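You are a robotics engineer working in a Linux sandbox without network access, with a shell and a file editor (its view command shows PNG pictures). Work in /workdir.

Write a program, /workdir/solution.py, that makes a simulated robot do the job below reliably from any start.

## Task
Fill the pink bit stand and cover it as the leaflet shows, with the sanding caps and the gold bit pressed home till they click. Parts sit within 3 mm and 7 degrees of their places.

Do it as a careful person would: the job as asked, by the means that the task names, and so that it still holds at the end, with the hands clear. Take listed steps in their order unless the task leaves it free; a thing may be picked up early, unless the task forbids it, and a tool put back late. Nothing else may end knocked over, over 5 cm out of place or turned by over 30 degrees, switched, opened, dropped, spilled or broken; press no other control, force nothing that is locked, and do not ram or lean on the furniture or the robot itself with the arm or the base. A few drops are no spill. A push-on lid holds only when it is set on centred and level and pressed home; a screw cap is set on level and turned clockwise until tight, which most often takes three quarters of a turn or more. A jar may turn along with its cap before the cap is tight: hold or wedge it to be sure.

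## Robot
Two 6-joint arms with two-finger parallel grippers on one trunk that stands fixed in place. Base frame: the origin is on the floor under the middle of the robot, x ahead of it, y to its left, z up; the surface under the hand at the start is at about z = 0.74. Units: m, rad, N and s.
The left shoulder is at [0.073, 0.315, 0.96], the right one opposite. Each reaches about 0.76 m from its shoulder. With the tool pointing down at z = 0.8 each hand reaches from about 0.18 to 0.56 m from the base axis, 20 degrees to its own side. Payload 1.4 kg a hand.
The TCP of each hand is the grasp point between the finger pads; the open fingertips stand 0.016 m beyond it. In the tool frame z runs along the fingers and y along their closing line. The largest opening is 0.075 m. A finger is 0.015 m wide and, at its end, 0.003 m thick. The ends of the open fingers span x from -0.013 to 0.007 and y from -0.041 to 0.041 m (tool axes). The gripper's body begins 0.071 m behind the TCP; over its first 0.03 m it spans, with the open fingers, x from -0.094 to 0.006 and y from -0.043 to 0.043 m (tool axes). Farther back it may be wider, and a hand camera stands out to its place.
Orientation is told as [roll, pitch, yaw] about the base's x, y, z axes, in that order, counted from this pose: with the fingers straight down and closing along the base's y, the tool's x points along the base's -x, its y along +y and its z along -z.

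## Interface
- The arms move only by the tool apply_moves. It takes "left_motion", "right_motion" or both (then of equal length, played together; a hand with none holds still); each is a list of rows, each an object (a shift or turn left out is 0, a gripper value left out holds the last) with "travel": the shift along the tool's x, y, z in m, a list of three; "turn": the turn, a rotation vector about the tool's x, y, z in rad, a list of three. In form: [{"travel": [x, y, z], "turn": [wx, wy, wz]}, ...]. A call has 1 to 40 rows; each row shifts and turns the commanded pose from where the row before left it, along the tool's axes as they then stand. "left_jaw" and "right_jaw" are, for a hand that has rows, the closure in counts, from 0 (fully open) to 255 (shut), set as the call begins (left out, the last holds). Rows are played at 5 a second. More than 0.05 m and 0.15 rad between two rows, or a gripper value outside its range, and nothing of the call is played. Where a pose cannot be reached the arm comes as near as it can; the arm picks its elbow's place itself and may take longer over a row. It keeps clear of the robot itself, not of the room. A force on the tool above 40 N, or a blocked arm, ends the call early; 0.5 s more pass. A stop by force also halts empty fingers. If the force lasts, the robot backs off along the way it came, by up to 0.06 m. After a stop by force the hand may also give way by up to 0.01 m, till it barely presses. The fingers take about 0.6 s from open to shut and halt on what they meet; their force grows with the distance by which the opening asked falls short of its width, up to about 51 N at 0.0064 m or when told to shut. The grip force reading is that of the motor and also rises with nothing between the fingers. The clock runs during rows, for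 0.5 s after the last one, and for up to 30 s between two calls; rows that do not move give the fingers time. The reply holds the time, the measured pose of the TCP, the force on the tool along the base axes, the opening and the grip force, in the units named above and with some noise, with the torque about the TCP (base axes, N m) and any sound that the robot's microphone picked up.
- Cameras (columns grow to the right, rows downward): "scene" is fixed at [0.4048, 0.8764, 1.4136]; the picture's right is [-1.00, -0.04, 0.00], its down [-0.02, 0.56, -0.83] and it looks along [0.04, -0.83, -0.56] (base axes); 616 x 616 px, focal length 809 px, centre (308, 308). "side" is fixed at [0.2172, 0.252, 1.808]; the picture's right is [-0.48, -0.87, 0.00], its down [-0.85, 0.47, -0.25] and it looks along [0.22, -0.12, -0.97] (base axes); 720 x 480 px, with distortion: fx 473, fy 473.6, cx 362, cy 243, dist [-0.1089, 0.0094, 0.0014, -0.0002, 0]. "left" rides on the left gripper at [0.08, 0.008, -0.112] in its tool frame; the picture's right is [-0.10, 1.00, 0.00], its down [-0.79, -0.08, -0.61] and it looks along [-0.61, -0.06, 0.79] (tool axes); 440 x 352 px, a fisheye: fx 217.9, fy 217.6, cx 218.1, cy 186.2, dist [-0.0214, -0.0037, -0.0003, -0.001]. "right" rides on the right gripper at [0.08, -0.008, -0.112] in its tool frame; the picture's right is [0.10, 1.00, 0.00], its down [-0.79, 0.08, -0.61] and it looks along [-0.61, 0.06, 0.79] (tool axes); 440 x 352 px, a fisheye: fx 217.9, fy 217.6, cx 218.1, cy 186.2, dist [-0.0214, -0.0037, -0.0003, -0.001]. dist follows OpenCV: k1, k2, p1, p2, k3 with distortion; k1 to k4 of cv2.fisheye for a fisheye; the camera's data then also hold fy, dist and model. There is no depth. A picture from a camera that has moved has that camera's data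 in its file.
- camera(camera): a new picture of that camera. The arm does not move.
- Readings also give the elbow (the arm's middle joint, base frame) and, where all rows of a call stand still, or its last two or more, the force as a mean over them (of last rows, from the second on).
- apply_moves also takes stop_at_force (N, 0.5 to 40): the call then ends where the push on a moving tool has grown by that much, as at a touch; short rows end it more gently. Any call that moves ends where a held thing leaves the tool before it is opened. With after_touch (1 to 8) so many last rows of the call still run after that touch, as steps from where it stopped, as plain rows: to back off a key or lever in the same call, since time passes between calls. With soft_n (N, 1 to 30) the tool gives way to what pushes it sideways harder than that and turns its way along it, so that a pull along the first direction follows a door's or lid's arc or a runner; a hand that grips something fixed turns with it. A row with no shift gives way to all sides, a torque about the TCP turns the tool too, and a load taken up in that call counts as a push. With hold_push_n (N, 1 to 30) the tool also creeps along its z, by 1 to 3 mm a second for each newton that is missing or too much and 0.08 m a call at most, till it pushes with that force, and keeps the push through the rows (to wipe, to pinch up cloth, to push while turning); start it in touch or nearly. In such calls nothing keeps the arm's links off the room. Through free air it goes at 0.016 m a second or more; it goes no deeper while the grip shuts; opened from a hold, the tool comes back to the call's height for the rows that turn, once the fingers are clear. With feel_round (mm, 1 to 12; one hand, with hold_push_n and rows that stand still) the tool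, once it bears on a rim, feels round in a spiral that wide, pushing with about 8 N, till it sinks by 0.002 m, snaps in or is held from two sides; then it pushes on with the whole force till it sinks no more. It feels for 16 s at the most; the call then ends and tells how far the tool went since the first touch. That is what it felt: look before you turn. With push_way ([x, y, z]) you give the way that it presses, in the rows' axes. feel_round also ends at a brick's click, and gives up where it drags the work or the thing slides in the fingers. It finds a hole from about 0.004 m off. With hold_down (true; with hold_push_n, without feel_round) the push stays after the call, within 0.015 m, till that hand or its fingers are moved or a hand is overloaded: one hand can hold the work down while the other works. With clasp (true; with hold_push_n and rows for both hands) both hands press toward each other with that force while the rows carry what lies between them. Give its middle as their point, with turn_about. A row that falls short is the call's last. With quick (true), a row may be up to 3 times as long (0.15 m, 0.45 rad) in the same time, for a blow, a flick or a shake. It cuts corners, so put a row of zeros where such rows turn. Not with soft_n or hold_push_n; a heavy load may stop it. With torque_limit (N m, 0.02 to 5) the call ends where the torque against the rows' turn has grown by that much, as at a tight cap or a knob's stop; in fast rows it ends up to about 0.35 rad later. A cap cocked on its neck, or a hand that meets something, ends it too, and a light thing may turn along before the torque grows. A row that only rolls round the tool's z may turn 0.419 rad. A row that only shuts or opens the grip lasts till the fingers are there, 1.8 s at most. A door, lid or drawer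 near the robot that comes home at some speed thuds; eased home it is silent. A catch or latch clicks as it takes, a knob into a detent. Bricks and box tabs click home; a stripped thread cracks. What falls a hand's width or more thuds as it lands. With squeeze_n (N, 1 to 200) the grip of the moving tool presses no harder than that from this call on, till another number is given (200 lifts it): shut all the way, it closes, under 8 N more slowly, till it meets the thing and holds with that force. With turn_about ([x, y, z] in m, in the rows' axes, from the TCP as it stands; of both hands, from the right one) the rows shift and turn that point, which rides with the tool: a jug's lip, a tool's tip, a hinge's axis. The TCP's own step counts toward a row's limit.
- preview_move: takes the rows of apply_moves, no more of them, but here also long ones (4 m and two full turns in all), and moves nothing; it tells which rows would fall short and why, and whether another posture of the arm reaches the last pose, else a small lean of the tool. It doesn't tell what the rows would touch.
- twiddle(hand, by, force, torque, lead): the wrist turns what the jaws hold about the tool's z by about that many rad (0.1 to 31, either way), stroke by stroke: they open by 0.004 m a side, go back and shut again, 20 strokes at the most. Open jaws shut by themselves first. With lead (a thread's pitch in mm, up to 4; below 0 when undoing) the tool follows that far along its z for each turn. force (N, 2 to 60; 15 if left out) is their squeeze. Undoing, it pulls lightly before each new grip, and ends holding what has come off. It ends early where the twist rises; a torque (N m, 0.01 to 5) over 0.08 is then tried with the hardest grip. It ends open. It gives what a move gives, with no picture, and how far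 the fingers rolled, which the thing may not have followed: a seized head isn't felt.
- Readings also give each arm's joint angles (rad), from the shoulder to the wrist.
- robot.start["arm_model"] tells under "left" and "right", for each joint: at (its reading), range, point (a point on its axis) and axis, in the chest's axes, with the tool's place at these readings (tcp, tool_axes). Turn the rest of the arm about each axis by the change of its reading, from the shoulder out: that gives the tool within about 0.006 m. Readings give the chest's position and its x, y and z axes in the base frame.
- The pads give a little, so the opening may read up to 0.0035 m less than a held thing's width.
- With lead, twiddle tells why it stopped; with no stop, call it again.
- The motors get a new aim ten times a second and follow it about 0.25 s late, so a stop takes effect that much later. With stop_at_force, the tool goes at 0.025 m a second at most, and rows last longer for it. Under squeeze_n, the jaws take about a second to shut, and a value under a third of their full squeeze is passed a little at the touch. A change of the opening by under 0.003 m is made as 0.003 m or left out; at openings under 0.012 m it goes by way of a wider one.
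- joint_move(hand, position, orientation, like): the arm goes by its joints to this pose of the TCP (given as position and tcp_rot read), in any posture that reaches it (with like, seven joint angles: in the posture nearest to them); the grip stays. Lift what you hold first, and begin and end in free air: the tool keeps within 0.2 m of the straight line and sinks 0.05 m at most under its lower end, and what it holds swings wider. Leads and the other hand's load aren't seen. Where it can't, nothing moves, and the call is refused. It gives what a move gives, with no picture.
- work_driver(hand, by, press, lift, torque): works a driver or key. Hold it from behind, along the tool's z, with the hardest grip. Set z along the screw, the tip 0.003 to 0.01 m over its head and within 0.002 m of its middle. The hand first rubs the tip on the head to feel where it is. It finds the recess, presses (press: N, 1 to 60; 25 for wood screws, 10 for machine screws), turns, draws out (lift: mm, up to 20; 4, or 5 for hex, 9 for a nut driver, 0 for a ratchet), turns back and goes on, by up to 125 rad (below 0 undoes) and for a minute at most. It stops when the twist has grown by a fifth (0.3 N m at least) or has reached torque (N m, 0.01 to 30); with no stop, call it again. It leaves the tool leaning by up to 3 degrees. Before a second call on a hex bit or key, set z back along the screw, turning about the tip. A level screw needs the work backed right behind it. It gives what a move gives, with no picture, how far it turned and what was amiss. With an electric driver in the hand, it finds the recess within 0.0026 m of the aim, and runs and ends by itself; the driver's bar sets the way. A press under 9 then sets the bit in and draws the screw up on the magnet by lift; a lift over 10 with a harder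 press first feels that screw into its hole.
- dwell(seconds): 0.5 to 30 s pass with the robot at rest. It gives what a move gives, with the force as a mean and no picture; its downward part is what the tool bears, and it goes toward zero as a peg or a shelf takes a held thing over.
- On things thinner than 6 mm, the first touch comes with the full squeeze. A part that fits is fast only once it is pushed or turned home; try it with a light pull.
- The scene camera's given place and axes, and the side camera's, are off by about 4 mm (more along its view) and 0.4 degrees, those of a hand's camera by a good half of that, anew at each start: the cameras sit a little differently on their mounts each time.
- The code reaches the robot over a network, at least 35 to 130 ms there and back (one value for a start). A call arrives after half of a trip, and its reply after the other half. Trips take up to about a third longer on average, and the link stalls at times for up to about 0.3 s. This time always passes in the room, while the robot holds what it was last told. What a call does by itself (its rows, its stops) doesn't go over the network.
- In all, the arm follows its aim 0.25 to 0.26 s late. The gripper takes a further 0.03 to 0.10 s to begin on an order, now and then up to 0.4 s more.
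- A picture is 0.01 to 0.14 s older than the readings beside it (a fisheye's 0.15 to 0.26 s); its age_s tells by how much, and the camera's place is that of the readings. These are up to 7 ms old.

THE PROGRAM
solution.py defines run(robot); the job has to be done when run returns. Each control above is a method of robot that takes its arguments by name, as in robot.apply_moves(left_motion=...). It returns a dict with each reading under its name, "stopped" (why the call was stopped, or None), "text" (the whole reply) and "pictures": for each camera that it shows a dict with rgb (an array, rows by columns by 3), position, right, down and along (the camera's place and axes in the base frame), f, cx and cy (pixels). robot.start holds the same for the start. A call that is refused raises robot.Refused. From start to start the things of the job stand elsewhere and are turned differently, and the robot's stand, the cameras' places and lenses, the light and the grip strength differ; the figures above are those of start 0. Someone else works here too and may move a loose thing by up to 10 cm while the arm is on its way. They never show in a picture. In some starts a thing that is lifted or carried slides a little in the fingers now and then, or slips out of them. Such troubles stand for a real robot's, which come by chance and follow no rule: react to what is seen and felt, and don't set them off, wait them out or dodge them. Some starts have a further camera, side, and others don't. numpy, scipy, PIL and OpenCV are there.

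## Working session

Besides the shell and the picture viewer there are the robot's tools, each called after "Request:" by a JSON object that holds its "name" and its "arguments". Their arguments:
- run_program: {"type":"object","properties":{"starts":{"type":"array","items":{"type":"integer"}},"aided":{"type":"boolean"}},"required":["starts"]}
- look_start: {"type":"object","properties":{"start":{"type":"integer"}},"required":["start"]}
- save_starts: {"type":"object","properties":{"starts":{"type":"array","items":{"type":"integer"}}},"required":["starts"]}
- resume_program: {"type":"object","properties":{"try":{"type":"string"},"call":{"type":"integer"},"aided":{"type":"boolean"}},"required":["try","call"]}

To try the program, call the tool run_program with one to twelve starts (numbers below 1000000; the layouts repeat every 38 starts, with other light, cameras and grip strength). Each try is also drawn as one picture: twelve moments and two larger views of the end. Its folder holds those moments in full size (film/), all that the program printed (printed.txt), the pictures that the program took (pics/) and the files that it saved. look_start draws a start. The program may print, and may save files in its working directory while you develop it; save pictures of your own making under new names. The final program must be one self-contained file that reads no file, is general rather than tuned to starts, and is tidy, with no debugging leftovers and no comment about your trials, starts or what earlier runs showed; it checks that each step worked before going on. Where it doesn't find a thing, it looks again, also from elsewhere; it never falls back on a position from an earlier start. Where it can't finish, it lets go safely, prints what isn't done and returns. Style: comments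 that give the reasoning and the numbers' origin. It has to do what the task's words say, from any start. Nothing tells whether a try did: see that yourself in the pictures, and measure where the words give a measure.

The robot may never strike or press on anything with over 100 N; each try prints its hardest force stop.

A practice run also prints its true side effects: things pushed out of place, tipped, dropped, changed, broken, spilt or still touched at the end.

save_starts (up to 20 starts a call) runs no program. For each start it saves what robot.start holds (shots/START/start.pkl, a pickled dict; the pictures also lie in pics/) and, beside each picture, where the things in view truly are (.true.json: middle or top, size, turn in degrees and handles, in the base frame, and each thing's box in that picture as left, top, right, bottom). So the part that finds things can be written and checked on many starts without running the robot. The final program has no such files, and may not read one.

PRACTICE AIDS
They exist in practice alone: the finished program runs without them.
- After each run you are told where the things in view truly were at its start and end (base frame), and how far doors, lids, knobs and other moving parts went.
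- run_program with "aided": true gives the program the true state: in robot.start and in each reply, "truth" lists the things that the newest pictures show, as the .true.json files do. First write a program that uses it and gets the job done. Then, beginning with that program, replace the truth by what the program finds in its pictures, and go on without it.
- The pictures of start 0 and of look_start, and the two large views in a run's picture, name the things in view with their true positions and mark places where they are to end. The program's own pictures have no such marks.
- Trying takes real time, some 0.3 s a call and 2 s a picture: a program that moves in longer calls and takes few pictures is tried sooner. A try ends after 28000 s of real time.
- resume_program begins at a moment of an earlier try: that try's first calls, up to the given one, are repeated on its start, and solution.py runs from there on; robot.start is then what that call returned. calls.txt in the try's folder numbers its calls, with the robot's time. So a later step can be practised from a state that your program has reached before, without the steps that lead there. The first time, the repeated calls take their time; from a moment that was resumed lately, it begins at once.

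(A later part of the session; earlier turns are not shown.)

```bash
cd /workdir && cat src/k_job.py
```

```text
from j_scene import *


# ---------------------------------------------------------------- the job

SIZES = ("small", "medium", "large")
STEPS = [("orange", "blue", "green"), ("yellow", "pink", "white"), tuple(size + " mandrel" for size in SIZES),
         tuple(size + " cap" for size in SIZES), ("purple", "red"), ("cover",), ("handpiece",), ("gold",)]
ATTEMPTS = 9                       # for each thing; laying it out to take it anew uses one up
PINCH = np.array([0, 0, 0.012])    # the point of the tool that has to be exact in a grasp
EMPTY = 0.5 * MM                   # shut jaws read 0.1 mm, and 1 mm on a shank
PIN_RISK = 0.5                     # beyond this the tray is better not held down at all
COVER_SEAT = UP * STAND_BOXES[0].high[2]
CUP_FLOOR = np.array([*CUP[:2], STAND_BOXES[0].high[2]])
COLLET = CUP_FLOOR + UP * make_parts()["handpiece"].length


class Socket:
    """A place in the stand's frame for a part's foot. The foot meets it at the mouth, is surely in from
    one depth on, is let go at another and comes to rest at a third. play scales the search for it."""

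    def __init__(self, mouth, sure, let_go, rest, play=MM):
        self.mouth, self.sure, self.let_go, self.play = mouth, sure, let_go, play
        self.seat = frame(None, mouth - UP * rest)


class Job:
    def __init__(self, robot):
        self.rig = Rig(robot)
        self.scene = Scene(self.rig)
        self.tracker, self.parts = self.rig.tracker, self.scene.parts
        self.done, self.doubts = set(), []
        self.tried = {name: [] for step in STEPS for name in step}      # grasps, so that the next differs
        self.bias = dict.fromkeys(HANDS, np.array([-0.5 * MM, 0]))       # where holes have turned out to be
        self.collet = COLLET               # the handpiece's top, in the stand's frame
        self.part = self.grip = None       # what is held, and how
        self.pinning = None                # the hand that holds the tray down
        self.cover_seat = None             # the one of its two like places that the held cover is to take

    def stand(self):
        return self.tracker.body("stand")

    def socket(self, part):
        """The holes have a cone from 1 mm over the block's top to 1 mm under it. A cap comes to rest on
        its mandrel's collar, and the mandrel tapers for its top 4 mm."""
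        if part.name in HOLES:
            return Socket(HOLES[part.name] + UP * MM, 6.5 * MM, 11 * MM, HOLE_DEPTH + MM)
        if part.is_cap:
            mandrel = self.parts[part.name.replace("cap", "mandrel")]
            shaft = mandrel.length - mandrel.profile[0, 0]
            top = HOLES[mandrel.name] + UP * (mandrel.length - HOLE_DEPTH)
            return Socket(top, 6 * MM, min(shaft - 2.5 * MM, 12 * MM), shaft, 1.3 * MM)
        if part.name == "handpiece":
            depth = CUP[2] - CUP_FLOOR[2]
            return Socket(CUP, 30 * MM, depth - MM, depth, 1.6 * MM)
        return Socket(self.collet, 6.5 * MM, 11 * MM, HOLE_DEPTH)

    def goal(self, part):
        """The part's frame when it is let go, and the loose things to keep clear of then."""
        socket = self.socket(part)
        below = self.parts.get(part.name.replace("cap", "mandrel"))
        return self.stand() @ frame(None, socket.mouth - UP * socket.let_go), self.scene.loose(part, below)

    def onward(self, part):
        goal, loose = self.goal(part)
        return {hand: goal_risks(self.rig.arms[hand], part, goal, self.scene.fixed(), loose) for hand in HANDS}

    # ------------------------------------------------------------ taking and laying down

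    def wedged(self, part):
        """Whether a bit sticks in the tray's block beside the holes, or has withstood a plain pull."""
        foot, neck = carry(inverse(self.tracker.body("tray")), [part.point(0), part.point(HOLE_DEPTH)])
        astray = norm((TRAY_HOLES - neck)[:, :2]).min() > 2 * MM or self.tried[part.name]
        return bool(part.is_bit and part.axis[2] > 0.6 and TRAY_BOXES[1].distance(foot) < 0.5 * MM and astray)

    def plan(self, part, onward=None, ignored=()):
        """At a wedged bit the nearer hand pulls, as one at full stretch is too soft, and the other holds
        the tray down if there is room for it."""
        arms, fixed, loose = self.rig.arms, self.scene.fixed(), self.scene.loose(*ignored)
        near, far = sorted(HANDS, key=lambda hand: norm(part.centre - SHOULDER[hand]))
        wedged = self.wedged(part)

        def grasp(hand, loose):
            later = onward and onward[hand]
            return best_grasp(arms[hand], hand, part, later, fixed, loose, self.tried[part.name], wedged)

        plan = grasp(near, loose)
        if not wedged:
            in_reach = norm(part.centre - SHOULDER[far]) < 0.8
            return min(plan, grasp(far, loose) if in_reach else Plan(), key=lambda plan: plan.risk)
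        pin = best_pin(arms[far], far, self.tracker.body("tray"), part, fixed, loose)
        if pin.risk < PIN_RISK:
            holder = arm_balls(arms[far], arms[far].angles(pin.pose)) + (0, 0, 0, 4 * MM)
            beside = grasp(near, Room([], [loose.balls, holder]))
            if pin.risk + beside.risk - plan.risk < PIN_RISK:
                beside.pin, plan = pin, beside
        plan.wedged = True
        return plan

    def choose(self, part):
        """The least risky next move: take the part to its goal, lay it out, or lay out one that is in
        its way. Returns the part to take, the grasp, and whether it is for the goal."""
        direct = self.plan(part, self.onward(part))
        options = [(direct.risk, part, direct, True)]
        if direct.risk > 0.17 and part.name != "handpiece":
            aside = self.plan(part)
            options.append((aside.risk + 0.1, part, aside, False))
        for other in self.parts.values():
            if (min(o[0] for o in options) > 0.3 and other is not part and other.centre is not None
                    and other.name not in self.scene.seats and norm(other.centre - part.centre) < 0.05):
                first = self.plan(other)
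                options.append((first.risk + self.plan(part, None, [other]).risk + 0.1, other, first, False))
        DEV.log("options", [(round(o[0], 2), o[1].name, o[3]) for o in options])  #DEV
        risk, *choice = min(options, key=lambda option: option[0])
        if risk > 1:
            raise Setback("no way to take the " + part.name)
        return choice

    def hold(self, part, grip):
        self.part, self.grip = part, grip
        self.scene.loads[grip.hand] = part.balls(grip.held)

    def drop(self):
        """The hand no longer has its load; it will be looked for from under the fingers on."""
        hand = self.grip.hand
        if self.part and self.part.centre is None:
            self.part.lose(np.r_[self.rig.pose(hand)[:2, 3], TABLE + 0.01])
        self.scene.loads[hand], self.part, self.grip = NO_LOAD, None, None

    def descend(self, hand, origin, goal):
        """Come down on a place from over it; the last stretch is short, so that it is straight. Returns
        by how much the place is missed."""
        for height, tries in ((0.012, 3), (0, 2)):
            self.rig.bring(hand, origin, goal + UP * height)
            miss = self.rig.settle(hand, origin, goal + UP * height, tries=tries)
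        return norm(miss)

    def pin_tray(self, pin):
        rig, scene, tray = self.rig, self.scene, self.tracker.body("tray")
        scene.stow(OTHER[pin.hand])
        rig.travel(pin.hand, shifted(pin.pose, UP * 0.04), scene.room(), jaw=0)
        scene.look(pin.hand)
        if not alike(tray, self.tracker.body("tray")):
            raise Setback("the tray is no longer where it was")
        self.pinning = pin.hand
        self.descend(pin.hand, THUMB, carry(pin.pose, THUMB))
        self.press(pin.hand, THUMB, 16, rig.clicks, 5 * MM)

    def unpin(self):
        """The hand that holds the tray leaves last, as it lies under the other."""
        hand, self.pinning = self.pinning, None
        if hand:
            self.scene.stow(OTHER[hand])
            for _ in range(2):                 # the first stage mostly unbends the arm
                self.rig.rise(hand, 0.025)

    def draw_out(self, hand):
        """A wedged shank withstands a jerk, in which the head only slides in the fingers, but it yields to
        a steady pull of 10 N by some 0.1 mm a second. The hand's camera tells how far the tray comes along;
        the first 2 mm of that are the arm's flexing. A tray that is not held down lifts at about 3 N."""
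        rig, stuck = self.rig, 10 * MM
        tray, seen = self.scene.sight_tray(hand, self.tracker.body("tray"))
        start = carry(rig.pose(hand), PINCH)
        spot = carry(inverse(tray), start)
        for _ in range(220):
            lift = (carry(tray, spot) - start)[2]
            drawn = (carry(rig.pose(hand), PINCH) - start)[2] - lift
            DEV.draw(self, lift, drawn, tray)  #DEV
            step = min((7 if self.pinning else 3.5 * seen) * MM - lift, (rig.push(hand) + 13) * 0.5 * MM, 2.5 * MM)
            if step < 1.5 * MM and drawn > HOLE_DEPTH + 7 * MM:        # the head has crept in the fingers
                break
            if step < 1.5 * MM or rig.push(hand) < -6:
                stuck = max(drawn, stuck)
            if drawn > min(stuck + 10 * MM, 36 * MM):
                return
            rig.move(hand, UP * max(step, -2 * MM), hold=38)
            self.still_held()
            tray, seen = self.scene.sight_tray(hand, tray)
        raise Setback("the pull does not free the " + self.part.name)

    def take(self, part, plan):
        rig, scene, hand, height = self.rig, self.scene, plan.hand, way_down(part)[-1]
        DEV.plan("take", part, plan)  #DEV
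        self.tried[part.name].append(plan.pose)
        scene.stow(OTHER[hand])
        if plan.pin: DEV.log("pin", plan.pin.risk, (carry(plan.pin.pose, THUMB) - part.centre) / MM, plan.pin.pose[:3, 2])  #DEV
        if plan.pin:
            self.pin_tray(plan.pin)
        rig.travel(hand, shifted(plan.pose, UP * height), scene.room(), jaw=plan.opening)
        shift = scene.recheck(part, hand)
        miss = self.descend(hand, PINCH, carry(plan.pose, PINCH) + shift)
        DEV.log("miss", (carry(plan.pose, PINCH) + shift - carry(rig.pose(hand), PINCH)) / MM, "push", rig.push(hand))  #DEV
        DEV.snap(hand, "down", scene)  #DEV
        self.tracker.loosen("tray", TOUCHED * (6 if plan.wedged else 1))
        if miss > 4 * MM:                      # in free air it is under 2.5 mm
            raise Setback("the fingers do not get round the " + part.name)
        width = rig.grasp(hand, 25 if part.is_cap else 200)
        DEV.log("width", width / MM, "planned", round(plan.width / MM, 1))  #DEV
        if not EMPTY < width < plan.width + 5 * MM:
            if width <= EMPTY:
                scene.ghosts.append(part.centre)
            rig.jaws(hand, plan.opening)
            raise Setback("the fingers did not close on the " + part.name)
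        way = part.axis if part.is_bit and part.axis[2] > 0.8 else UP         # out of its hole
        part.lose(part.centre)
        self.hold(part, plan)
        if not plan.wedged:
            rig.move(hand, way * 0.5 * height, 0.01)
        elif not attempt(self.draw_out, hand):
            rig.jaws(hand, plan.opening)
            self.drop()
            raise Setback("the " + part.name + " has to be taken anew")
        rig.rise(hand, 0.6 * height)
        self.unpin()
        self.still_held()

    def still_held(self):
        if self.rig.opening(self.grip.hand) < EMPTY:
            raise Setback("it slipped out of the fingers")

    def lay_out(self):
        """Put the held part on the bare end of the table, pointing the way that suits its goal."""
        rig, scene, part, grip = self.rig, self.scene, self.part, self.grip
        later = {hand: risks[SLANTS.searchsorted(54 * DEG)] for hand, risks in self.onward(part).items()}
        plan, lying = best_lay(rig.arms, grip, part, later, scene.fixed(), scene.loose())
        DEV.plan("lay", part, plan)  #DEV
        if lying is None:
            raise Setback("nowhere to lay the " + part.name)
        scene.stow(OTHER[grip.hand])
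        rig.travel(grip.hand, shifted(plan.pose, UP * 0.035), scene.room(), scene.loads[grip.hand])
        scene.look(grip.hand)
        self.descend(grip.hand, PINCH, carry(plan.pose, PINCH))
        rig.jaws(grip.hand, max(plan.opening, rig.opening(grip.hand) + LET_GO))
        part.put(lying)
        self.tried[part.name].clear()
        self.drop()
        rig.rise(grip.hand, 0.045)

    def measure(self):
        """Show the held part to the other hand. It may turn out to be another size than it was taken for."""
        rig, scene, grip, hand = self.rig, self.scene, self.grip, self.grip.hand
        scene.stow(OTHER[hand])
        width = rig.opening(hand) + MM
        kin = [p for p in self.parts.values() if p.colour == self.part.colour and p.name not in self.scene.seats]
        kin = [p for p in kin if np.abs(2 * p.radii - width).min() < 1.5 * MM] or [self.part]
        for showing, looking in gauge_poses(rig.arms, hand, Room(scene.boxes(), [scene.balls()])):
            rig.travel(hand, showing, scene.room(), scene.loads[hand])
            rig.travel(OTHER[hand], looking, scene.room(), jaw=0.004)
            picture = rig.picture(OTHER[hand])
            scene.stow(OTHER[hand])
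            self.still_held()
            view = side_view(picture, rig.pose(hand), width)
            if not view: DEV.save(picture, "nofingers", width=width, hand=hand)  #DEV
            fits = [(*gauge(view, part, grip.held), part) for part in kin if view]
            share, held, part = max(fits, key=lambda f: f[0] + 0.05 * (f[2] is self.part), default=(0, None, None))
            DEV.gauge(view, fits, grip, width)  #DEV
            if share > 0.5:
                break
        if share <= 0.5:
            raise Setback("how the " + self.part.name + " is held is not to be seen")
        if part is not self.part:
            self.part.centre, self.part.axis = part.centre, part.axis
            part.lose(None)
        grip.held, grip.width, part.gauged = held, width, True
        self.hold(part, grip)

    # ------------------------------------------------------------ putting in

    def sink(self, hand, origin, level, depths):
        """Lower a point of the tool to depths under a level, stage by stage, until it is stopped: it then
        lags behind the command, by about a millimetre for 2.5 N. Returns the depth reached and the lag."""
        rig = self.rig
        free, asked = rig.push(hand), level - carry(rig.pose(hand), origin)[2]
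        for depth in depths:
            rig.move(hand, -UP * (depth - asked), 0.004)
            asked, reached = depth, level - carry(rig.pose(hand), origin)[2]
            if asked - reached > (1.3 * MM if rig.push(hand) > free + 4.5 else 4 * MM):
                break
        return reached, asked - reached

    def watch_goal(self):
< truncated lines 282-326 >
        whether the tool met anything: it may seem to sink by 0.6 mm for each newton, but not by more."""
        rig = self.rig
        spot = carry(rig.pose(hand), origin)
        for _ in range(30):
            moved = carry(rig.pose(hand), origin) - spot
            if rig.clicks > clicks or rig.push(hand) > most or norm(moved[:2]) > 6 * MM:
                break
            if -moved[2] > 12 * MM + 0.6 * MM * max(rig.push(hand), 0):
                return False
            rig.move(hand, -0.9 * moved * (1, 1, 0) - UP * step)
            DEV.log("  press", (carry(rig.pose(hand), origin) - spot) / MM, rig.push(hand), rig.clicks - clicks)  #DEV
        return True

    def ease(self, hand, aim):
        """Take the command back to where it was before a push, so that the tool leaves along its way in."""
        rig = self.rig
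        rig.follow(hand, rig.straight(hand, rig.pose(hand), shifted(rig.pose(hand), aim[:3, 3] - rig.aim[hand][:3, 3])), 0.01)

    def thumb(self, hand, top, most, clicks):
        """Press on a point with the shut fingertips, as upright as the arm can hold them there."""
        rig, scene = self.rig, self.scene
        azimuth, tilt = (a.ravel() for a in np.meshgrid(bearing(hand, top) + np.arange(-90, 91, 15) * DEG, SLANTS))
        poses = placed(tool_axes(azimuth, tilt), top, THUMB)
        under = Room([], [scene.balls()[norm((scene.balls()[:, :3] - top)[:, :2]) > 6 * MM]])
        risks = pose_risks(rig.arms[hand], poses, 0, scene.fixed(), under, (0, 0.02)) + 0.15 * tilt ** 2
        rig.travel(hand, shifted(poses[risks.argmin()], UP * 0.02), scene.room(), jaw=0)
        before = self.stand()
        scene.look(hand, scene.marks)
        top = carry(self.stand() @ inverse(before), top)
        rig.bring(hand, THUMB, top + UP * 4 * MM)
        rig.settle(hand, THUMB, top + UP * 2.5 * MM)
        unloaded = rig.aim[hand]
        self.press(hand, THUMB, most, clicks)
        self.ease(hand, unloaded)
        rig.rise(hand, 0.03)

    def over_goal(self):
        """Carry the held part to just over its goal. The stand is looked at first from where nothing in
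        it can be hit, as it may have been moved."""
        rig, scene, part, grip, hand = self.rig, self.scene, self.part, self.grip, self.grip.hand
        for _ in range(3):
            stand, (goal, loose) = self.stand(), self.goal(part)
            poses, risks = goal_plan(rig.arms[hand], goal, grip.held, grip.width, scene.fixed(), loose, way_down(part))
            DEV.log("goal risk", risks.min().round(2), "slant", round(slant_of(grip.held) / DEG))  #DEV
            if risks.min() > 0.4:
                raise Setback("the " + part.name + " cannot be put in as it is held")
            over = shifted(poses[risks.argmin()], UP * (self.socket(part).let_go + 0.04))
            rig.travel(hand, over, scene.room(), scene.loads[hand])
            self.still_held()
            if not self.watch_goal():
                scene.find_landmark("stand", OTHER[hand])
                scene.stow(OTHER[hand])
            if alike(stand, self.stand()):
                return rig.bring(hand, grip.held[:3, 3], carry(self.stand(), self.socket(part).mouth) + UP * 0.012)
        raise Setback("the stand does not stay put")

    def put_in(self, clicks):
        """Take the held part to its place and let it go there. If it does not go in, it may have moved
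        in the fingers, so it is measured again. The handpiece mirrors the room and cannot be measured."""
        rig, hand = self.rig, self.grip.hand
        for _ in range(2):
            if self.part.name != "handpiece":
                self.measure()
            part, grip = self.part, self.grip
            if part.name == "gold":
                self.find_top(OTHER[hand])
                self.scene.stow(OTHER[hand])
            self.over_goal()
            if self.thread() and (part.name != "gold" or self.press(hand, grip.held[:3, 3], 30, clicks)):
                rig.jaws(hand, grip.width + LET_GO)
                part.put(self.stand() @ self.socket(part).seat)
                self.drop()
                rig.rise(hand, way_down(part)[-1])
                return part
            DEV.log("again")  #DEV
            rig.rise(hand, way_down(part)[-1] + 0.015)
        raise Setback("the " + self.part.name + " did not go in")

    def confirm(self, part, hand, clicks):
        """See that a part sits in its place, and press it home if it has to click or is stuck high."""
        scene, seat = self.scene, self.socket(part).seat
        if part.name == "handpiece":
            scene.seats[part.name] = seat
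            return self.find_top()
        within = 4 * MM
        if part.name == "gold":                    # it leans to and fro with the handpiece
            seat, within = frame(None, (*CUP[:2], seat[2, 3])), 11 * MM
        must_click = part.is_cap or part.name == "gold"
        for most in (22, 34, 34, 0):
            errors = (scene.seat_error(part, seat, scene.scan(part.centre, count, CLOSE, scene.marks, hand, 45 * DEG), within)
                      for count in (2, 4))
            error = next((error for error in errors if error is not None), None)
            if error is None:
                raise Setback("the " + part.name + " is not in its place")
            home = self.rig.clicks > clicks if must_click else error[2] < 2.5 * MM
            if home or not most:
                break
            top = carry(self.stand() @ seat, UP * part.length) + error * (1 if part.name == "gold" else (0.5, 0.5, 1))
            self.thumb(hand, top, most if must_click else 8, clicks)
        scene.seats[part.name] = seat
        if not home:
            self.doubts.append("the " + part.name + " is in its place, but not surely home")

    def find_top(self, hand="right"):
        """The handpiece has some play in its cup, so its collet has to be looked for."""
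        top = self.scene.locate_collet("stand", COLLET, hand)
        self.collet = carry(inverse(self.stand()), top)

    def install(self, part):
        """One attempt to get a part into its place."""
        if part.name == "handpiece":
            top = self.scene.locate_collet("plate", HOLDER + UP * part.length)
            part.put(frame(None, top - UP * part.length))
        else:
            self.scene.locate(part)
        part, plan, for_goal = self.choose(part)
        self.take(part, plan)
        if not for_goal:
            return self.lay_out()
        clicks = self.rig.clicks
        part = self.put_in(clicks)
        self.confirm(part, plan.hand, clicks)
        self.done.add(part.name)

    # ------------------------------------------------------------ the cover

    def take_cover(self):
        """Take it by the knob, in a way that also suits one of its two like turns on the stand."""
        rig, scene = self.rig, self.scene
        scene.find_landmark("cover")
        scene.scan(carry(self.tracker.body("cover"), UP * 0.04), 2, (0.2, 0.23), list(LANDMARKS))
        cover, lifts = self.tracker.body("cover"), (0, 0.01, 0.03, 0.12)
        DEV.cover("found", self)  #DEV
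        azimuth, tilt, height = (a.ravel() for a in np.meshgrid(SPINS, SLANTS, np.arange(66, 73, 1.5) * MM))
        held = inverse_all(placed(tool_axes(azimuth, tilt), height[:, None] * UP, (0.001, 0, 0.01)))
        own = Room([COVER_BOX]).clearance(inverse_all(held), 0.04)
        keep = (own > 1.5 * MM) & (own < 3.2 * MM)
        held, poses, fixed = held[keep], cover @ inverse_all(held[keep]), scene.fixed("cover")
        options = []
        for hand in HANDS:
            first = pose_risks(rig.arms[hand], poses, 0.04, fixed, scene.loose(), lifts) + 0.1 * tilt[keep] ** 2
            for turn in (0, np.pi):
                seat = frame(rot(UP * turn), COVER_SEAT)
                goals = self.stand() @ seat @ inverse_all(held)
                risks = first + pose_risks(rig.arms[hand], goals, 0.03, fixed, scene.loose(), (0, 0.08))
                risks += 0.02 * norm(rig.arms[hand].angles(goals, 1) - rig.arms[hand].angles(poses, 1))
                i = risks.argmin()
                options.append((Plan(risks[i], hand, poses[i], 0.04, held[i], 0.018), seat))
        plan, seat = min(options, key=lambda option: option[0].risk)
        DEV.log("cover plan", plan.hand, round(plan.risk, 2), plan.pose[:3, 2].round(2).tolist(), "y in cover", plan.held[1, :3].round(2).tolist())  #DEV
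        if plan.risk > 1:
            raise Setback("no way to take the cover")
        scene.stow(OTHER[plan.hand])
        rig.travel(plan.hand, shifted(plan.pose, UP * 0.04), scene.room(), jaw=plan.opening)
        if "cover" not in scene.look(plan.hand, list(LANDMARKS)).marks or gap(cover, self.tracker.body("cover"))[0] > 0.01:
            raise Setback("the cover is no longer where it was")
        DEV.cover("hover", self)  #DEV
        self.descend(plan.hand, PINCH, carry(self.tracker.body("cover") @ inverse(plan.held), PINCH))
        if abs(rig.grasp(plan.hand, 200) - 0.017) > 3 * MM:
            rig.jaws(plan.hand, plan.opening)
            raise Setback("the fingers did not close on the cover's knob")
        self.grip = plan
        rims = np.concatenate([box_balls(Box(COVER_BOX.low, (*COVER_BOX.high[:2], z)), 0.012) for z in (0, 0.059)])
        scene.loads[plan.hand] = np.c_[carry(plan.held, rims[:, :3]), rims[:, 3]]
        self.cover_seat = seat
        rig.move(plan.hand, UP * 0.02, 0.008)

    def watch_cover(self, both):
        """Measure how the cover is held and where it is, in the same pictures as the stand."""
        grip, hand = self.grip, self.grip.hand
        self.still_held()
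        self.tracker.place("cover", self.rig.pose(hand) @ grip.held, IN_HAND)
        views = [self.scene.look(hand, ("stand", "cover"))]
        if both:
            middle = carry(self.tracker.body("cover"), UP * 0.02)
            views += self.scene.scan(middle, 1, (0.2, 0.23, 0.26), ("stand", "cover"), OTHER[hand], 45 * DEG)
        DEV.cover("watch " + str([v.marks for v in views]), self)  #DEV
        grip.held = inverse(self.rig.pose(hand)) @ self.tracker.body("cover")

    def cover_error(self, seat):
        """How far the cover's lower corners are from their places, at the most: (sideways, up)."""
        corners = COVER_BOX.corners()[::2]
        off = carry(self.tracker.body("cover"), corners) - carry(self.stand() @ seat, corners)
        return norm(off[:, :2]).max(), off[:, 2].max()

    def put_cover(self):
        rig, scene = self.rig, self.scene
        if not self.grip:
            self.take_cover()
        grip, hand, seat, drop = self.grip, self.grip.hand, self.cover_seat, STAND_TOP - COVER_SEAT[2]

        def over(height, aside=0):
            return self.stand() @ frame(None, (0, aside, height)) @ seat @ inverse(grip.held)

        rig.rise(hand, max(TABLE + 0.19 - rig.pose(hand)[2, 3], 0.01))
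        self.watch_cover(False)
        rig.travel(hand, over(0.08), scene.room("cover"), scene.loads[hand])
        self.watch_cover(False)
        rig.align(hand, over(0.06), grip.held[:3, 3])
        self.watch_cover(False)
        # Pictures tell least well how it is rolled about its length, so further tries go to the sides.
        for aside in np.array([0, 0, 1.3, -1.3, 2.4, -2.4]) * MM:
            rig.align(hand, over(drop + 5 * MM, aside), grip.held[:3, 3])
            self.watch_cover(True)
            rig.align(hand, over(drop + 2.5 * MM, aside), grip.held[:3, 3])
            depth, lag = self.sink(hand, grip.held[:3, 3], TABLE + STAND_TOP, np.array([3, 6, 9, 13]) * MM)
            self.watch_cover(True)
            DEV.log("cover depth", depth / MM, lag / MM, np.array(self.cover_error(seat)) / MM)  #DEV
            if self.cover_error(seat)[1] < 8 * MM:         # it is round the block, and can only fall home
                break
            rig.move(hand, UP * (depth + lag + 6 * MM))
        rig.jaws(hand, grip.opening)
        self.drop()
        rig.rise(hand, 0.04)
        self.tracker.place("cover", self.tracker.body("cover"), IN_HAND)
        views = scene.scan(carry(self.stand(), UP * 0.03), 3, (0.2, 0.23), ("stand", "cover"), hand)
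        DEV.cover("end " + str([v.marks for v in views]) + str(np.array(self.cover_error(seat)) / MM), self)  #DEV
        if max(self.cover_error(seat)) > 3.5 * MM or not any("cover" in view.marks for view in views):
            raise Setback("the cover does not sit")
        scene.marks += ("cover",)
        self.done.add("cover")

    # ------------------------------------------------------------ the whole

    def get_clear(self):
        """After a setback: raise the hands, and lay down a part that is still held."""
        rig = self.rig
        if self.grip and rig.opening(self.grip.hand) < EMPTY:
            self.drop()
        for hand in HANDS:
            if rig.pose(hand)[2, 3] < TABLE + 0.1 and hand != self.pinning:
                rig.rise(hand, 0.04)
        self.unpin()
        if self.part:
            self.lay_out()

    def let_go(self):
        """The last resort: lower what is held until it rests on something, and open."""
        if self.grip:
            hand, level = self.grip.hand, self.rig.pose(self.grip.hand)[2, 3]
            attempt(self.sink, hand, np.zeros(3), level, np.arange(0.004, level - TABLE - TIP, 0.004))
            self.rig.jaws(hand, self.rig.opening(hand) + 2 * LET_GO)
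            self.drop()
            self.rig.rise(hand, 0.06)

    def ready(self, name):
        """A cap needs its mandrel, and the gold bit the handpiece."""
        needs = "handpiece" if name == "gold" else name.replace("cap", "mandrel")
        return name not in self.done and (needs == name or needs in self.done)

    def hardship(self, name):
        """Upright parts go first, and those not yet found last: taking one away may bare another."""
        part = self.parts.get(name)
        return 1 if part is None or part.centre is None else 0.5 * (part.axis[2] < 0.8)

    def work(self):
        if not persist(self.scene.survey):
            return
        for step in STEPS:
            spent = dict.fromkeys(step, 0)
            while todo := [name for name in step if self.ready(name) and spent[name] < ATTEMPTS]:
                name = min(todo, key=lambda name: spent[name] // 2 + self.hardship(name))
                spent[name] += 1
                DEV.log("=====", name, spent[name], "t", self.rig.reply["time_s"])  #DEV
                worked = attempt(self.put_cover) if name == "cover" else attempt(self.install, self.parts[name])
                if not worked and not persist(self.get_clear):
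                    persist(self.let_go)
            persist(self.let_go)


def run(robot):
    job = Job(robot)
    DEV.job = job  #DEV
    job.work()
    for hand in HANDS:
        persist(job.scene.stow, hand)
    missing = [name for step in STEPS for name in step if name not in job.done]
    print("Not done: " + ", ".join(missing + job.doubts) if missing or job.doubts else "All is in its place.")
```

```bash
cd /workdir && sed -n 278,330p src/k_job.py; cat src/f_rig.py
```

```text
                break
        return reached, asked - reached

    def watch_goal(self):
        """A picture of the holding hand; returns whether it tells where the goal is. The handpiece
        leans anew whenever it is touched, so its collet is sighted itself."""
        view = self.scene.look(self.grip.hand, self.scene.marks)
        if self.part.name != "gold":
            return bool(view.marks)
        found = find_collet([view], carry(self.stand(), self.collet), 6 * MM)
        if found is not None:
            self.collet = carry(inverse(self.stand()), found)
        return found is not None

    def thread(self, pokes=12):
        """Feel for a hole with the held part's foot. Each poke that is stopped speaks against the ground
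        it touched, and the next goes where the hole is then likeliest. Returns whether it went in."""
        rig, hand, foot = self.rig, self.grip.hand, self.grip.held[:3, 3]
        ahead = unit((rig.pose(hand)[:3, 2] - rig.pose(hand)[:3, 0]) * (1, 1, 0))
        axes = np.array([ahead, cross(UP, ahead)])
        steps = np.arange(-5, 5.1, 0.25)
        spots = grid(steps, steps, 0)[..., :2]
        chance = np.exp(-np.sum((spots / (1.1, 0.9)) ** 2, -1) / 2) + 0.04 * np.exp(-np.sum(spots ** 2, -1) / 12)
        spots = self.bias[hand] + spots * self.socket(self.part).play
        for poke in range(pokes):
            if poke % 3 == 0 or self.part.name == "gold":
                self.watch_goal()
            socket = self.socket(self.part)
            mouth = carry(self.stand(), socket.mouth)
            spot = spots.reshape(-1, 2)[ndimage.gaussian_filter(chance, 2).argmax()]
            rig.bring(hand, foot, mouth + spot @ axes + UP * 3.5 * MM)
            rig.settle(hand, foot, mouth + spot @ axes + UP * 2.5 * MM, 0.5 * socket.play, 3)
            start = axes @ (carry(rig.pose(hand), foot) - mouth)
            depth, lag = self.sink(hand, foot, mouth[2], np.linspace(3 * MM, socket.let_go, int(socket.let_go / (2.8 * MM)) + 1))
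            self.tracker.loosen("stand", TOUCHED / 2)
            end = axes @ (carry(rig.pose(hand), foot) - mouth)
            DEV.log("poke", spot / MM, start / MM, end / MM, "depth", round(depth / MM, 1), "lag", round(lag / MM, 1), "push", rig.push(hand), DEV.truth(self.part, self, carry(rig.pose(hand), foot)))  #DEV
            self.still_held()
            if depth > socket.sure:
                self.bias[hand] = self.bias[hand] + 0.3 * (end - self.bias[hand]) * (MM / socket.play) ** 2
                return True
            for touched in (start, end):
                chance *= 1 - 0.7 * np.exp(-np.sum(((spots - touched) / (0.65 * socket.play)) ** 2, -1) / 2)
            rig.move(hand, UP * (depth + lag + 7 * MM))
        return False

    def press(self, hand, origin, most, clicks, step=2.2 * MM):
        """Push straight down until more than so many clicks have been heard or the force is reached. The
        soft arm would slide outward under the load, so each step also takes back the drift. Returns
        whether the tool met anything: it may seem to sink by 0.6 mm for each newton, but not by more."""
        rig = self.rig
        spot = carry(rig.pose(hand), origin)
        for _ in range(30):
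from e_room import *


# ---------------------------------------------------------------- moving and looking

class Setback(Exception):
    """A step did not work; the job takes stock and tries again."""


def attempt(action, *args):
    """Do something; returns whether it worked."""
    try:
        action(*args)
        return True
    except Setback as setback:
        print("Setback:", setback)
        DEV.log("!!!!! SETBACK", setback)  #DEV
        return False


def persist(action, *args):
    return any(attempt(action, *args) for _ in range(3))


NO_LOAD = np.zeros((0, 4))
# Out at the side, where a hand is in nobody's way.
PARKED = {hand: placed(tool_axes(side * 10 * DEG, 20 * DEG), np.array([0.27, side * 0.45, 0.96]))
          for hand, side in (("left", 1), ("right", -1))}
TRAVEL_ROOM = 0.02                 # the tool cuts corners by about this much at full speed


def hand_clouds(pose, opening):
    """A hand as convex pieces: each finger in two (its flare is hollow), then the boxes."""
    points = hand_points(opening)
    fingers, boxes = points[:-27 * len(HAND_BOXES)], points[-27 * len(HAND_BOXES):]
    pieces = [fingers[(side * fingers[:, 1] > 0) & part]
              for side in (-1, 1) for part in (fingers[:, 2] > -0.034, fingers[:, 2] < -0.03)]
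    return [carry(pose, p) for p in pieces + np.split(boxes, len(HAND_BOXES))]


def ball_cloud(balls):
    corners = unit(np.array(np.meshgrid(*[(-1, 0, 1)] * 3)).reshape(3, -1).T)
    return (balls[:, None, :3] + balls[:, None, 3:] * corners).reshape(-1, 3)


class Rig:
    """Both arms. Poses are true ones, in the world's frame; only the rows go by the motors' readings."""

    def __init__(self, robot):
        self.robot, self.reply = robot, robot.start
        self.tracker = Tracker()
        self.arms = self.tracker.arms
        self.aim = {hand: reading_pose(self.reply, hand) for hand in HANDS}     # what is commanded
        self.q = {hand: self.arms[hand].read_angles(self.aim[hand]) for hand in HANDS}
        self.gain = {hand: np.ones(3) for hand in HANDS}
        self.clicks = 0                    # how many have been heard
        for hand in HANDS:
            self.arms[hand].mount = inverse(self.aim[hand]) @ View(hand, robot.start["pictures"][hand]).told
        self.tracker.apply(0)

    def pose(self, hand):
        return self.arms[hand].pose(self.q[hand])

    def opening(self, hand):
        return max(round(self.reply[hand + "_opening"], 4), 1e-4)

    def play(self, hand, postures, hold=1, jaw=None, **options):
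        """Command the postures, one to a row, and stay at the last one for some more rows."""
        arm = self.arms[hand]
        poses = [arm.read_pose(limited(q, arm.read_angles(self.aim[hand]))) for q in postures]
        poses += (poses or [self.aim[hand]])[-1:] * hold
        if jaw is not None:
            options[hand + "_jaw"] = int(round(255 * (1 - min(jaw / WIDE_OPEN, 1))))
        for first in range(0, len(poses), 40):
            chain = [self.aim[hand]] + poses[first:first + 40]
            steps = [twist(inverse(a) @ b) for a, b in zip(chain, chain[1:])]
            rows = [{"travel": s[:3].tolist(), "turn": s[3:].tolist()} for s in steps]
            try:
                self.reply = self.robot.apply_moves(**{hand + "_motion": rows}, **options)
            except self.robot.Refused as refusal:
                raise Setback(f"a move was refused: {refusal}")
            self.aim[hand] = chain[-1]
            self.clicks += sum(line.startswith("heard") and ("snap" in line or "click" in line)
                               for line in self.reply["text"].splitlines())
            for h in HANDS:
                q = self.arms[h].read_angles(reading_pose(self.reply, h))
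                self.tracker.joints_turned(h, q - self.q[h])
                self.q[h] = q
            trouble = self.reply["stopped"] or ("out of reach" in self.reply["text"] and "out of reach")
            if trouble:                      # the robot then goes on from where it is
                self.aim[hand] = reading_pose(self.reply, hand)
                if len(postures) or self.reply["stopped"]:
                    raise Setback(f"the {hand} arm stopped: {trouble}")

    def push(self, hand):
        """The upward force on the tool; the joints' friction is in it."""
        return self.reply[hand + "_contact_force"][2]

    def jaws(self, hand, opening, **options):
        self.play(hand, [], hold=3, jaw=opening, **options)

    def grasp(self, hand, force):
        """Shut the jaws and return how wide they stay. The jolt of their first touch may stop the call."""
        persist(lambda: self.play(hand, [], hold=6, jaw=0, squeeze_n=force))
        return self.opening(hand)

    def follow(self, hand, path, pace=0.04, **options):
        """Play a finely drawn path, slowly at both ends. What the command is ahead of the arm (its
        sag and friction) is kept, so that the tool does not jump at the start."""
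        arm = self.arms[hand]
        path = path + arm.read_angles(self.aim[hand]) - self.q[hand]
        poses = arm.read_pose(path)
        # A row may hold 0.05 m and 0.15 rad, so a radian counts as a third of a metre.
        way = np.cumsum([0] + [max(d, a / 3) for d, a in map(gap, poses, poses[1:])])
        marks = [0]
        while marks[-1] < way[-1] or len(marks) < 2:
            marks.append(marks[-1] + min(pace, 0.01 + 0.8 * marks[-1], 0.005 + 0.6 * (way[-1] - marks[-1])))
        self.play(hand, np.stack([np.interp(marks[1:], way, joint) for joint in path.T], 1), **options)

    def straight(self, hand, start, goal):
        """Postures along the straight line between two poses."""
        d, a = gap(start, goal)
        steps = np.linspace(0, 1, int(max(d / 0.01, a / 0.05)) + 2)
        return self.arms[hand].angles(np.array([blend(start, goal, t) for t in steps]))

    def move(self, hand, step, pace=0.02, **options):
        """Shift the tool in a straight line. It keeps the orientation that the soft wrist gives it."""
        path = self.straight(hand, self.pose(hand), shifted(self.pose(hand), step))
        if leeway(path).min() < min(leeway(path[0]), 0.02) - 0.02:
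            raise Setback("a straight move is out of reach")
        self.follow(hand, path, pace, **options)

    def bring(self, hand, origin, goal, pace=0.02):
        """Take a point of the tool straight to a place."""
        self.move(hand, goal - carry(self.pose(hand), origin), pace)

    def rise(self, hand, height):
        """Go straight up, as far as the arm can."""
        path = self.straight(hand, self.pose(hand), shifted(self.pose(hand), UP * height))
        free = leeway(path) > min(leeway(path[0]), 0.04) - 0.02
        self.follow(hand, path[:np.cumprod(free).sum()], 0.02)

    def settle(self, hand, origin, goal, within=0.7 * MM, tries=4):
        """Correct until a point of the tool is at the goal; returns what is still missing. Friction
        leaves some 0.6 mm at random after each move, so a full correction would only chase that."""
        for left in range(tries, -1, -1):
            miss = goal - carry(self.pose(hand), origin)
            if norm(miss) < within or not left:
                return miss
            step = 0.8 * miss * min(1, 0.012 / norm(miss))
            self.play(hand, [self.arms[hand].read_angles(shifted(self.aim[hand], step))], hold=0)

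    def align(self, hand, goal, origin):
        """Go to a pose nearby, correcting the tool's turn as well as the place of a point of it."""
        for _ in range(4):
            self.follow(hand, self.straight(hand, self.pose(hand), goal), 0.015, hold=0)
            if gap(self.pose(hand), goal)[1] < 0.25 * DEG:
                break
        self.settle(hand, origin, carry(goal, origin), 0.5 * MM)

    def room_for(self, hand, postures, room, opening, load=NO_LOAD):
        """Least distance of the hand and its load (balls in the tool's frame) from anything."""
        poses = self.arms[hand].pose(postures)
        other = arm_balls(self.arms[OTHER[hand]], self.q[OTHER[hand]])
        least = [room.clearance(poses, opening), height_of_hand(poses, opening),
                 ball_gap(arm_balls(self.arms[hand], postures), other)]
        if len(load):
            centres = carry_all(poses, load[:, :3])
            least.append((np.minimum(room.distance(centres), centres[..., 2] - TABLE) - load[:, 3]).min(1))
        return np.min(least, 0)

    def travel(self, hand, goal, room, load=NO_LOAD, jaw=None):
        """Go to a pose by the joints: directly if that is clear, else over the top or by the side."""
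        arm, ends = self.arms[hand], (self.pose(hand), goal)
        opening = round(max(self.opening(hand), jaw or 0), 3)
        routes = []
        for via in ([], [arm.angles(PARKED[hand])]):
            for lift in (0, 0.03, 0.06, 0.1, 0.15):
                lines = (self.straight(hand, M, shifted(M, UP * np.clip(0.98 - M[2, 3], 0, lift))) for M in ends)
                # Where the wrist can bend no further the tool swings out, and still gains height.
                up, down = (limited(line, line[0]) for line in lines)
                corners = [up[-1], *via, down[-1]]
                legs = [np.linspace(a, b, int(np.abs(b - a).max() / 0.04) + 2) for a, b in zip(corners, corners[1:])]
                path = np.concatenate([up, *legs, down[::-1]])
                clear = self.room_for(hand, path, room, opening, load)
                way = np.r_[0, np.cumsum(norm(np.diff(arm.pose(path)[:, :3, 3], axis=0)))]
                wanted = np.minimum(np.minimum(clear[0] + way / 4, clear[-1] + (way[-1] - way) / 4), TRAVEL_ROOM)
                wanted[:len(up) - 1], wanted[len(path) - len(down) + 1:] = wanted[0], wanted[-1]
                routes.append(((clear - wanted).min() - 0.02 * len(via), path))
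                if (clear - wanted).min() > -2 * MM:
                    return self.follow(hand, path, jaw=jaw, hold=2)
        short, path = max(routes, key=lambda route: route[0])
        if short < -0.8 * TRAVEL_ROOM:
            raise Setback("no clear way for the " + hand + " hand")
        self.follow(hand, path, pace=0.02, jaw=jaw, hold=2)

    def viewpoints(self, hand, target, room, distances):
        """Clear poses from which a hand's camera sees a point above its fingers: (poses, sight lines)."""
        arm = self.arms[hand]
        azimuth, tilt, distance = (a.ravel() for a in np.meshgrid(
            bearing(hand, target) + np.arange(-120, 121, 15) * DEG, np.arange(-35, 61, 12) * DEG, distances))
        # The nearer the point, the higher in the picture it has to be for the fingers to pass over it.
        rise = np.interp(distance, (0.13, 0.2), (36 * DEG, 22 * DEG))
        sight = np.stack([0 * rise, -np.sin(rise), np.cos(rise)], 1) * distance[:, None] @ arm.true_mount[:3, :3].T
        turns = tool_axes(azimuth, tilt)
        sight = np.einsum("nij,nj->ni", turns[:, :3, :3], sight)
        poses = placed(turns, target - sight, arm.true_mount[:3, 3])
        q = arm.angles(poses)
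        # With the elbow nearly straight, the joints' friction reads as a force that can stop a move.
        good = (leeway(q) > 0.12) & (q[:, 2] > LOW_LIMIT[2] + 0.33) & (poses[:, 0, 3] > 0.2)
        good[good] = self.room_for(hand, q[good], room, round(self.opening(hand), 3)) > 0.022
        return poses[good], sight[good]

    def picture(self, hand):
        """A picture of a hand's camera, less its own fingers."""
        view = View(hand, self.robot.camera(camera=hand)["pictures"][hand])
        if self.opening(hand) > WIDE_OPEN - MM:
            self.tracker.see_fingers(view, hand, self.q[hand])
        view.pose = self.tracker.camera(hand, self.q[hand])
        view = view.without(hand_clouds(self.pose(hand), self.opening(hand))[:6], 1)
        self.gain[hand] = view.balance(self.gain[hand])
        return view

    def look(self, hand, marks, covers=()):
        """Take a picture and learn from the landmarks in it. covers are clouds of things that hide them."""
        view, other = self.picture(hand), OTHER[hand]
        links = arm_balls(self.arms[other], self.q[other])[:6]
        view = view.without(hand_clouds(self.pose(other), self.opening(other)) + [ball_cloud(links)], 4)
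        bare = view.without(covers, 2)
        marks = sorted(marks, key=lambda name: -self.tracker.prominence(bare, name))
        view.marks = [name for name in marks if self.tracker.follow(bare, hand, self.q[hand], name)]
        view.pose = self.tracker.camera(hand, self.q[hand])
        return view
```

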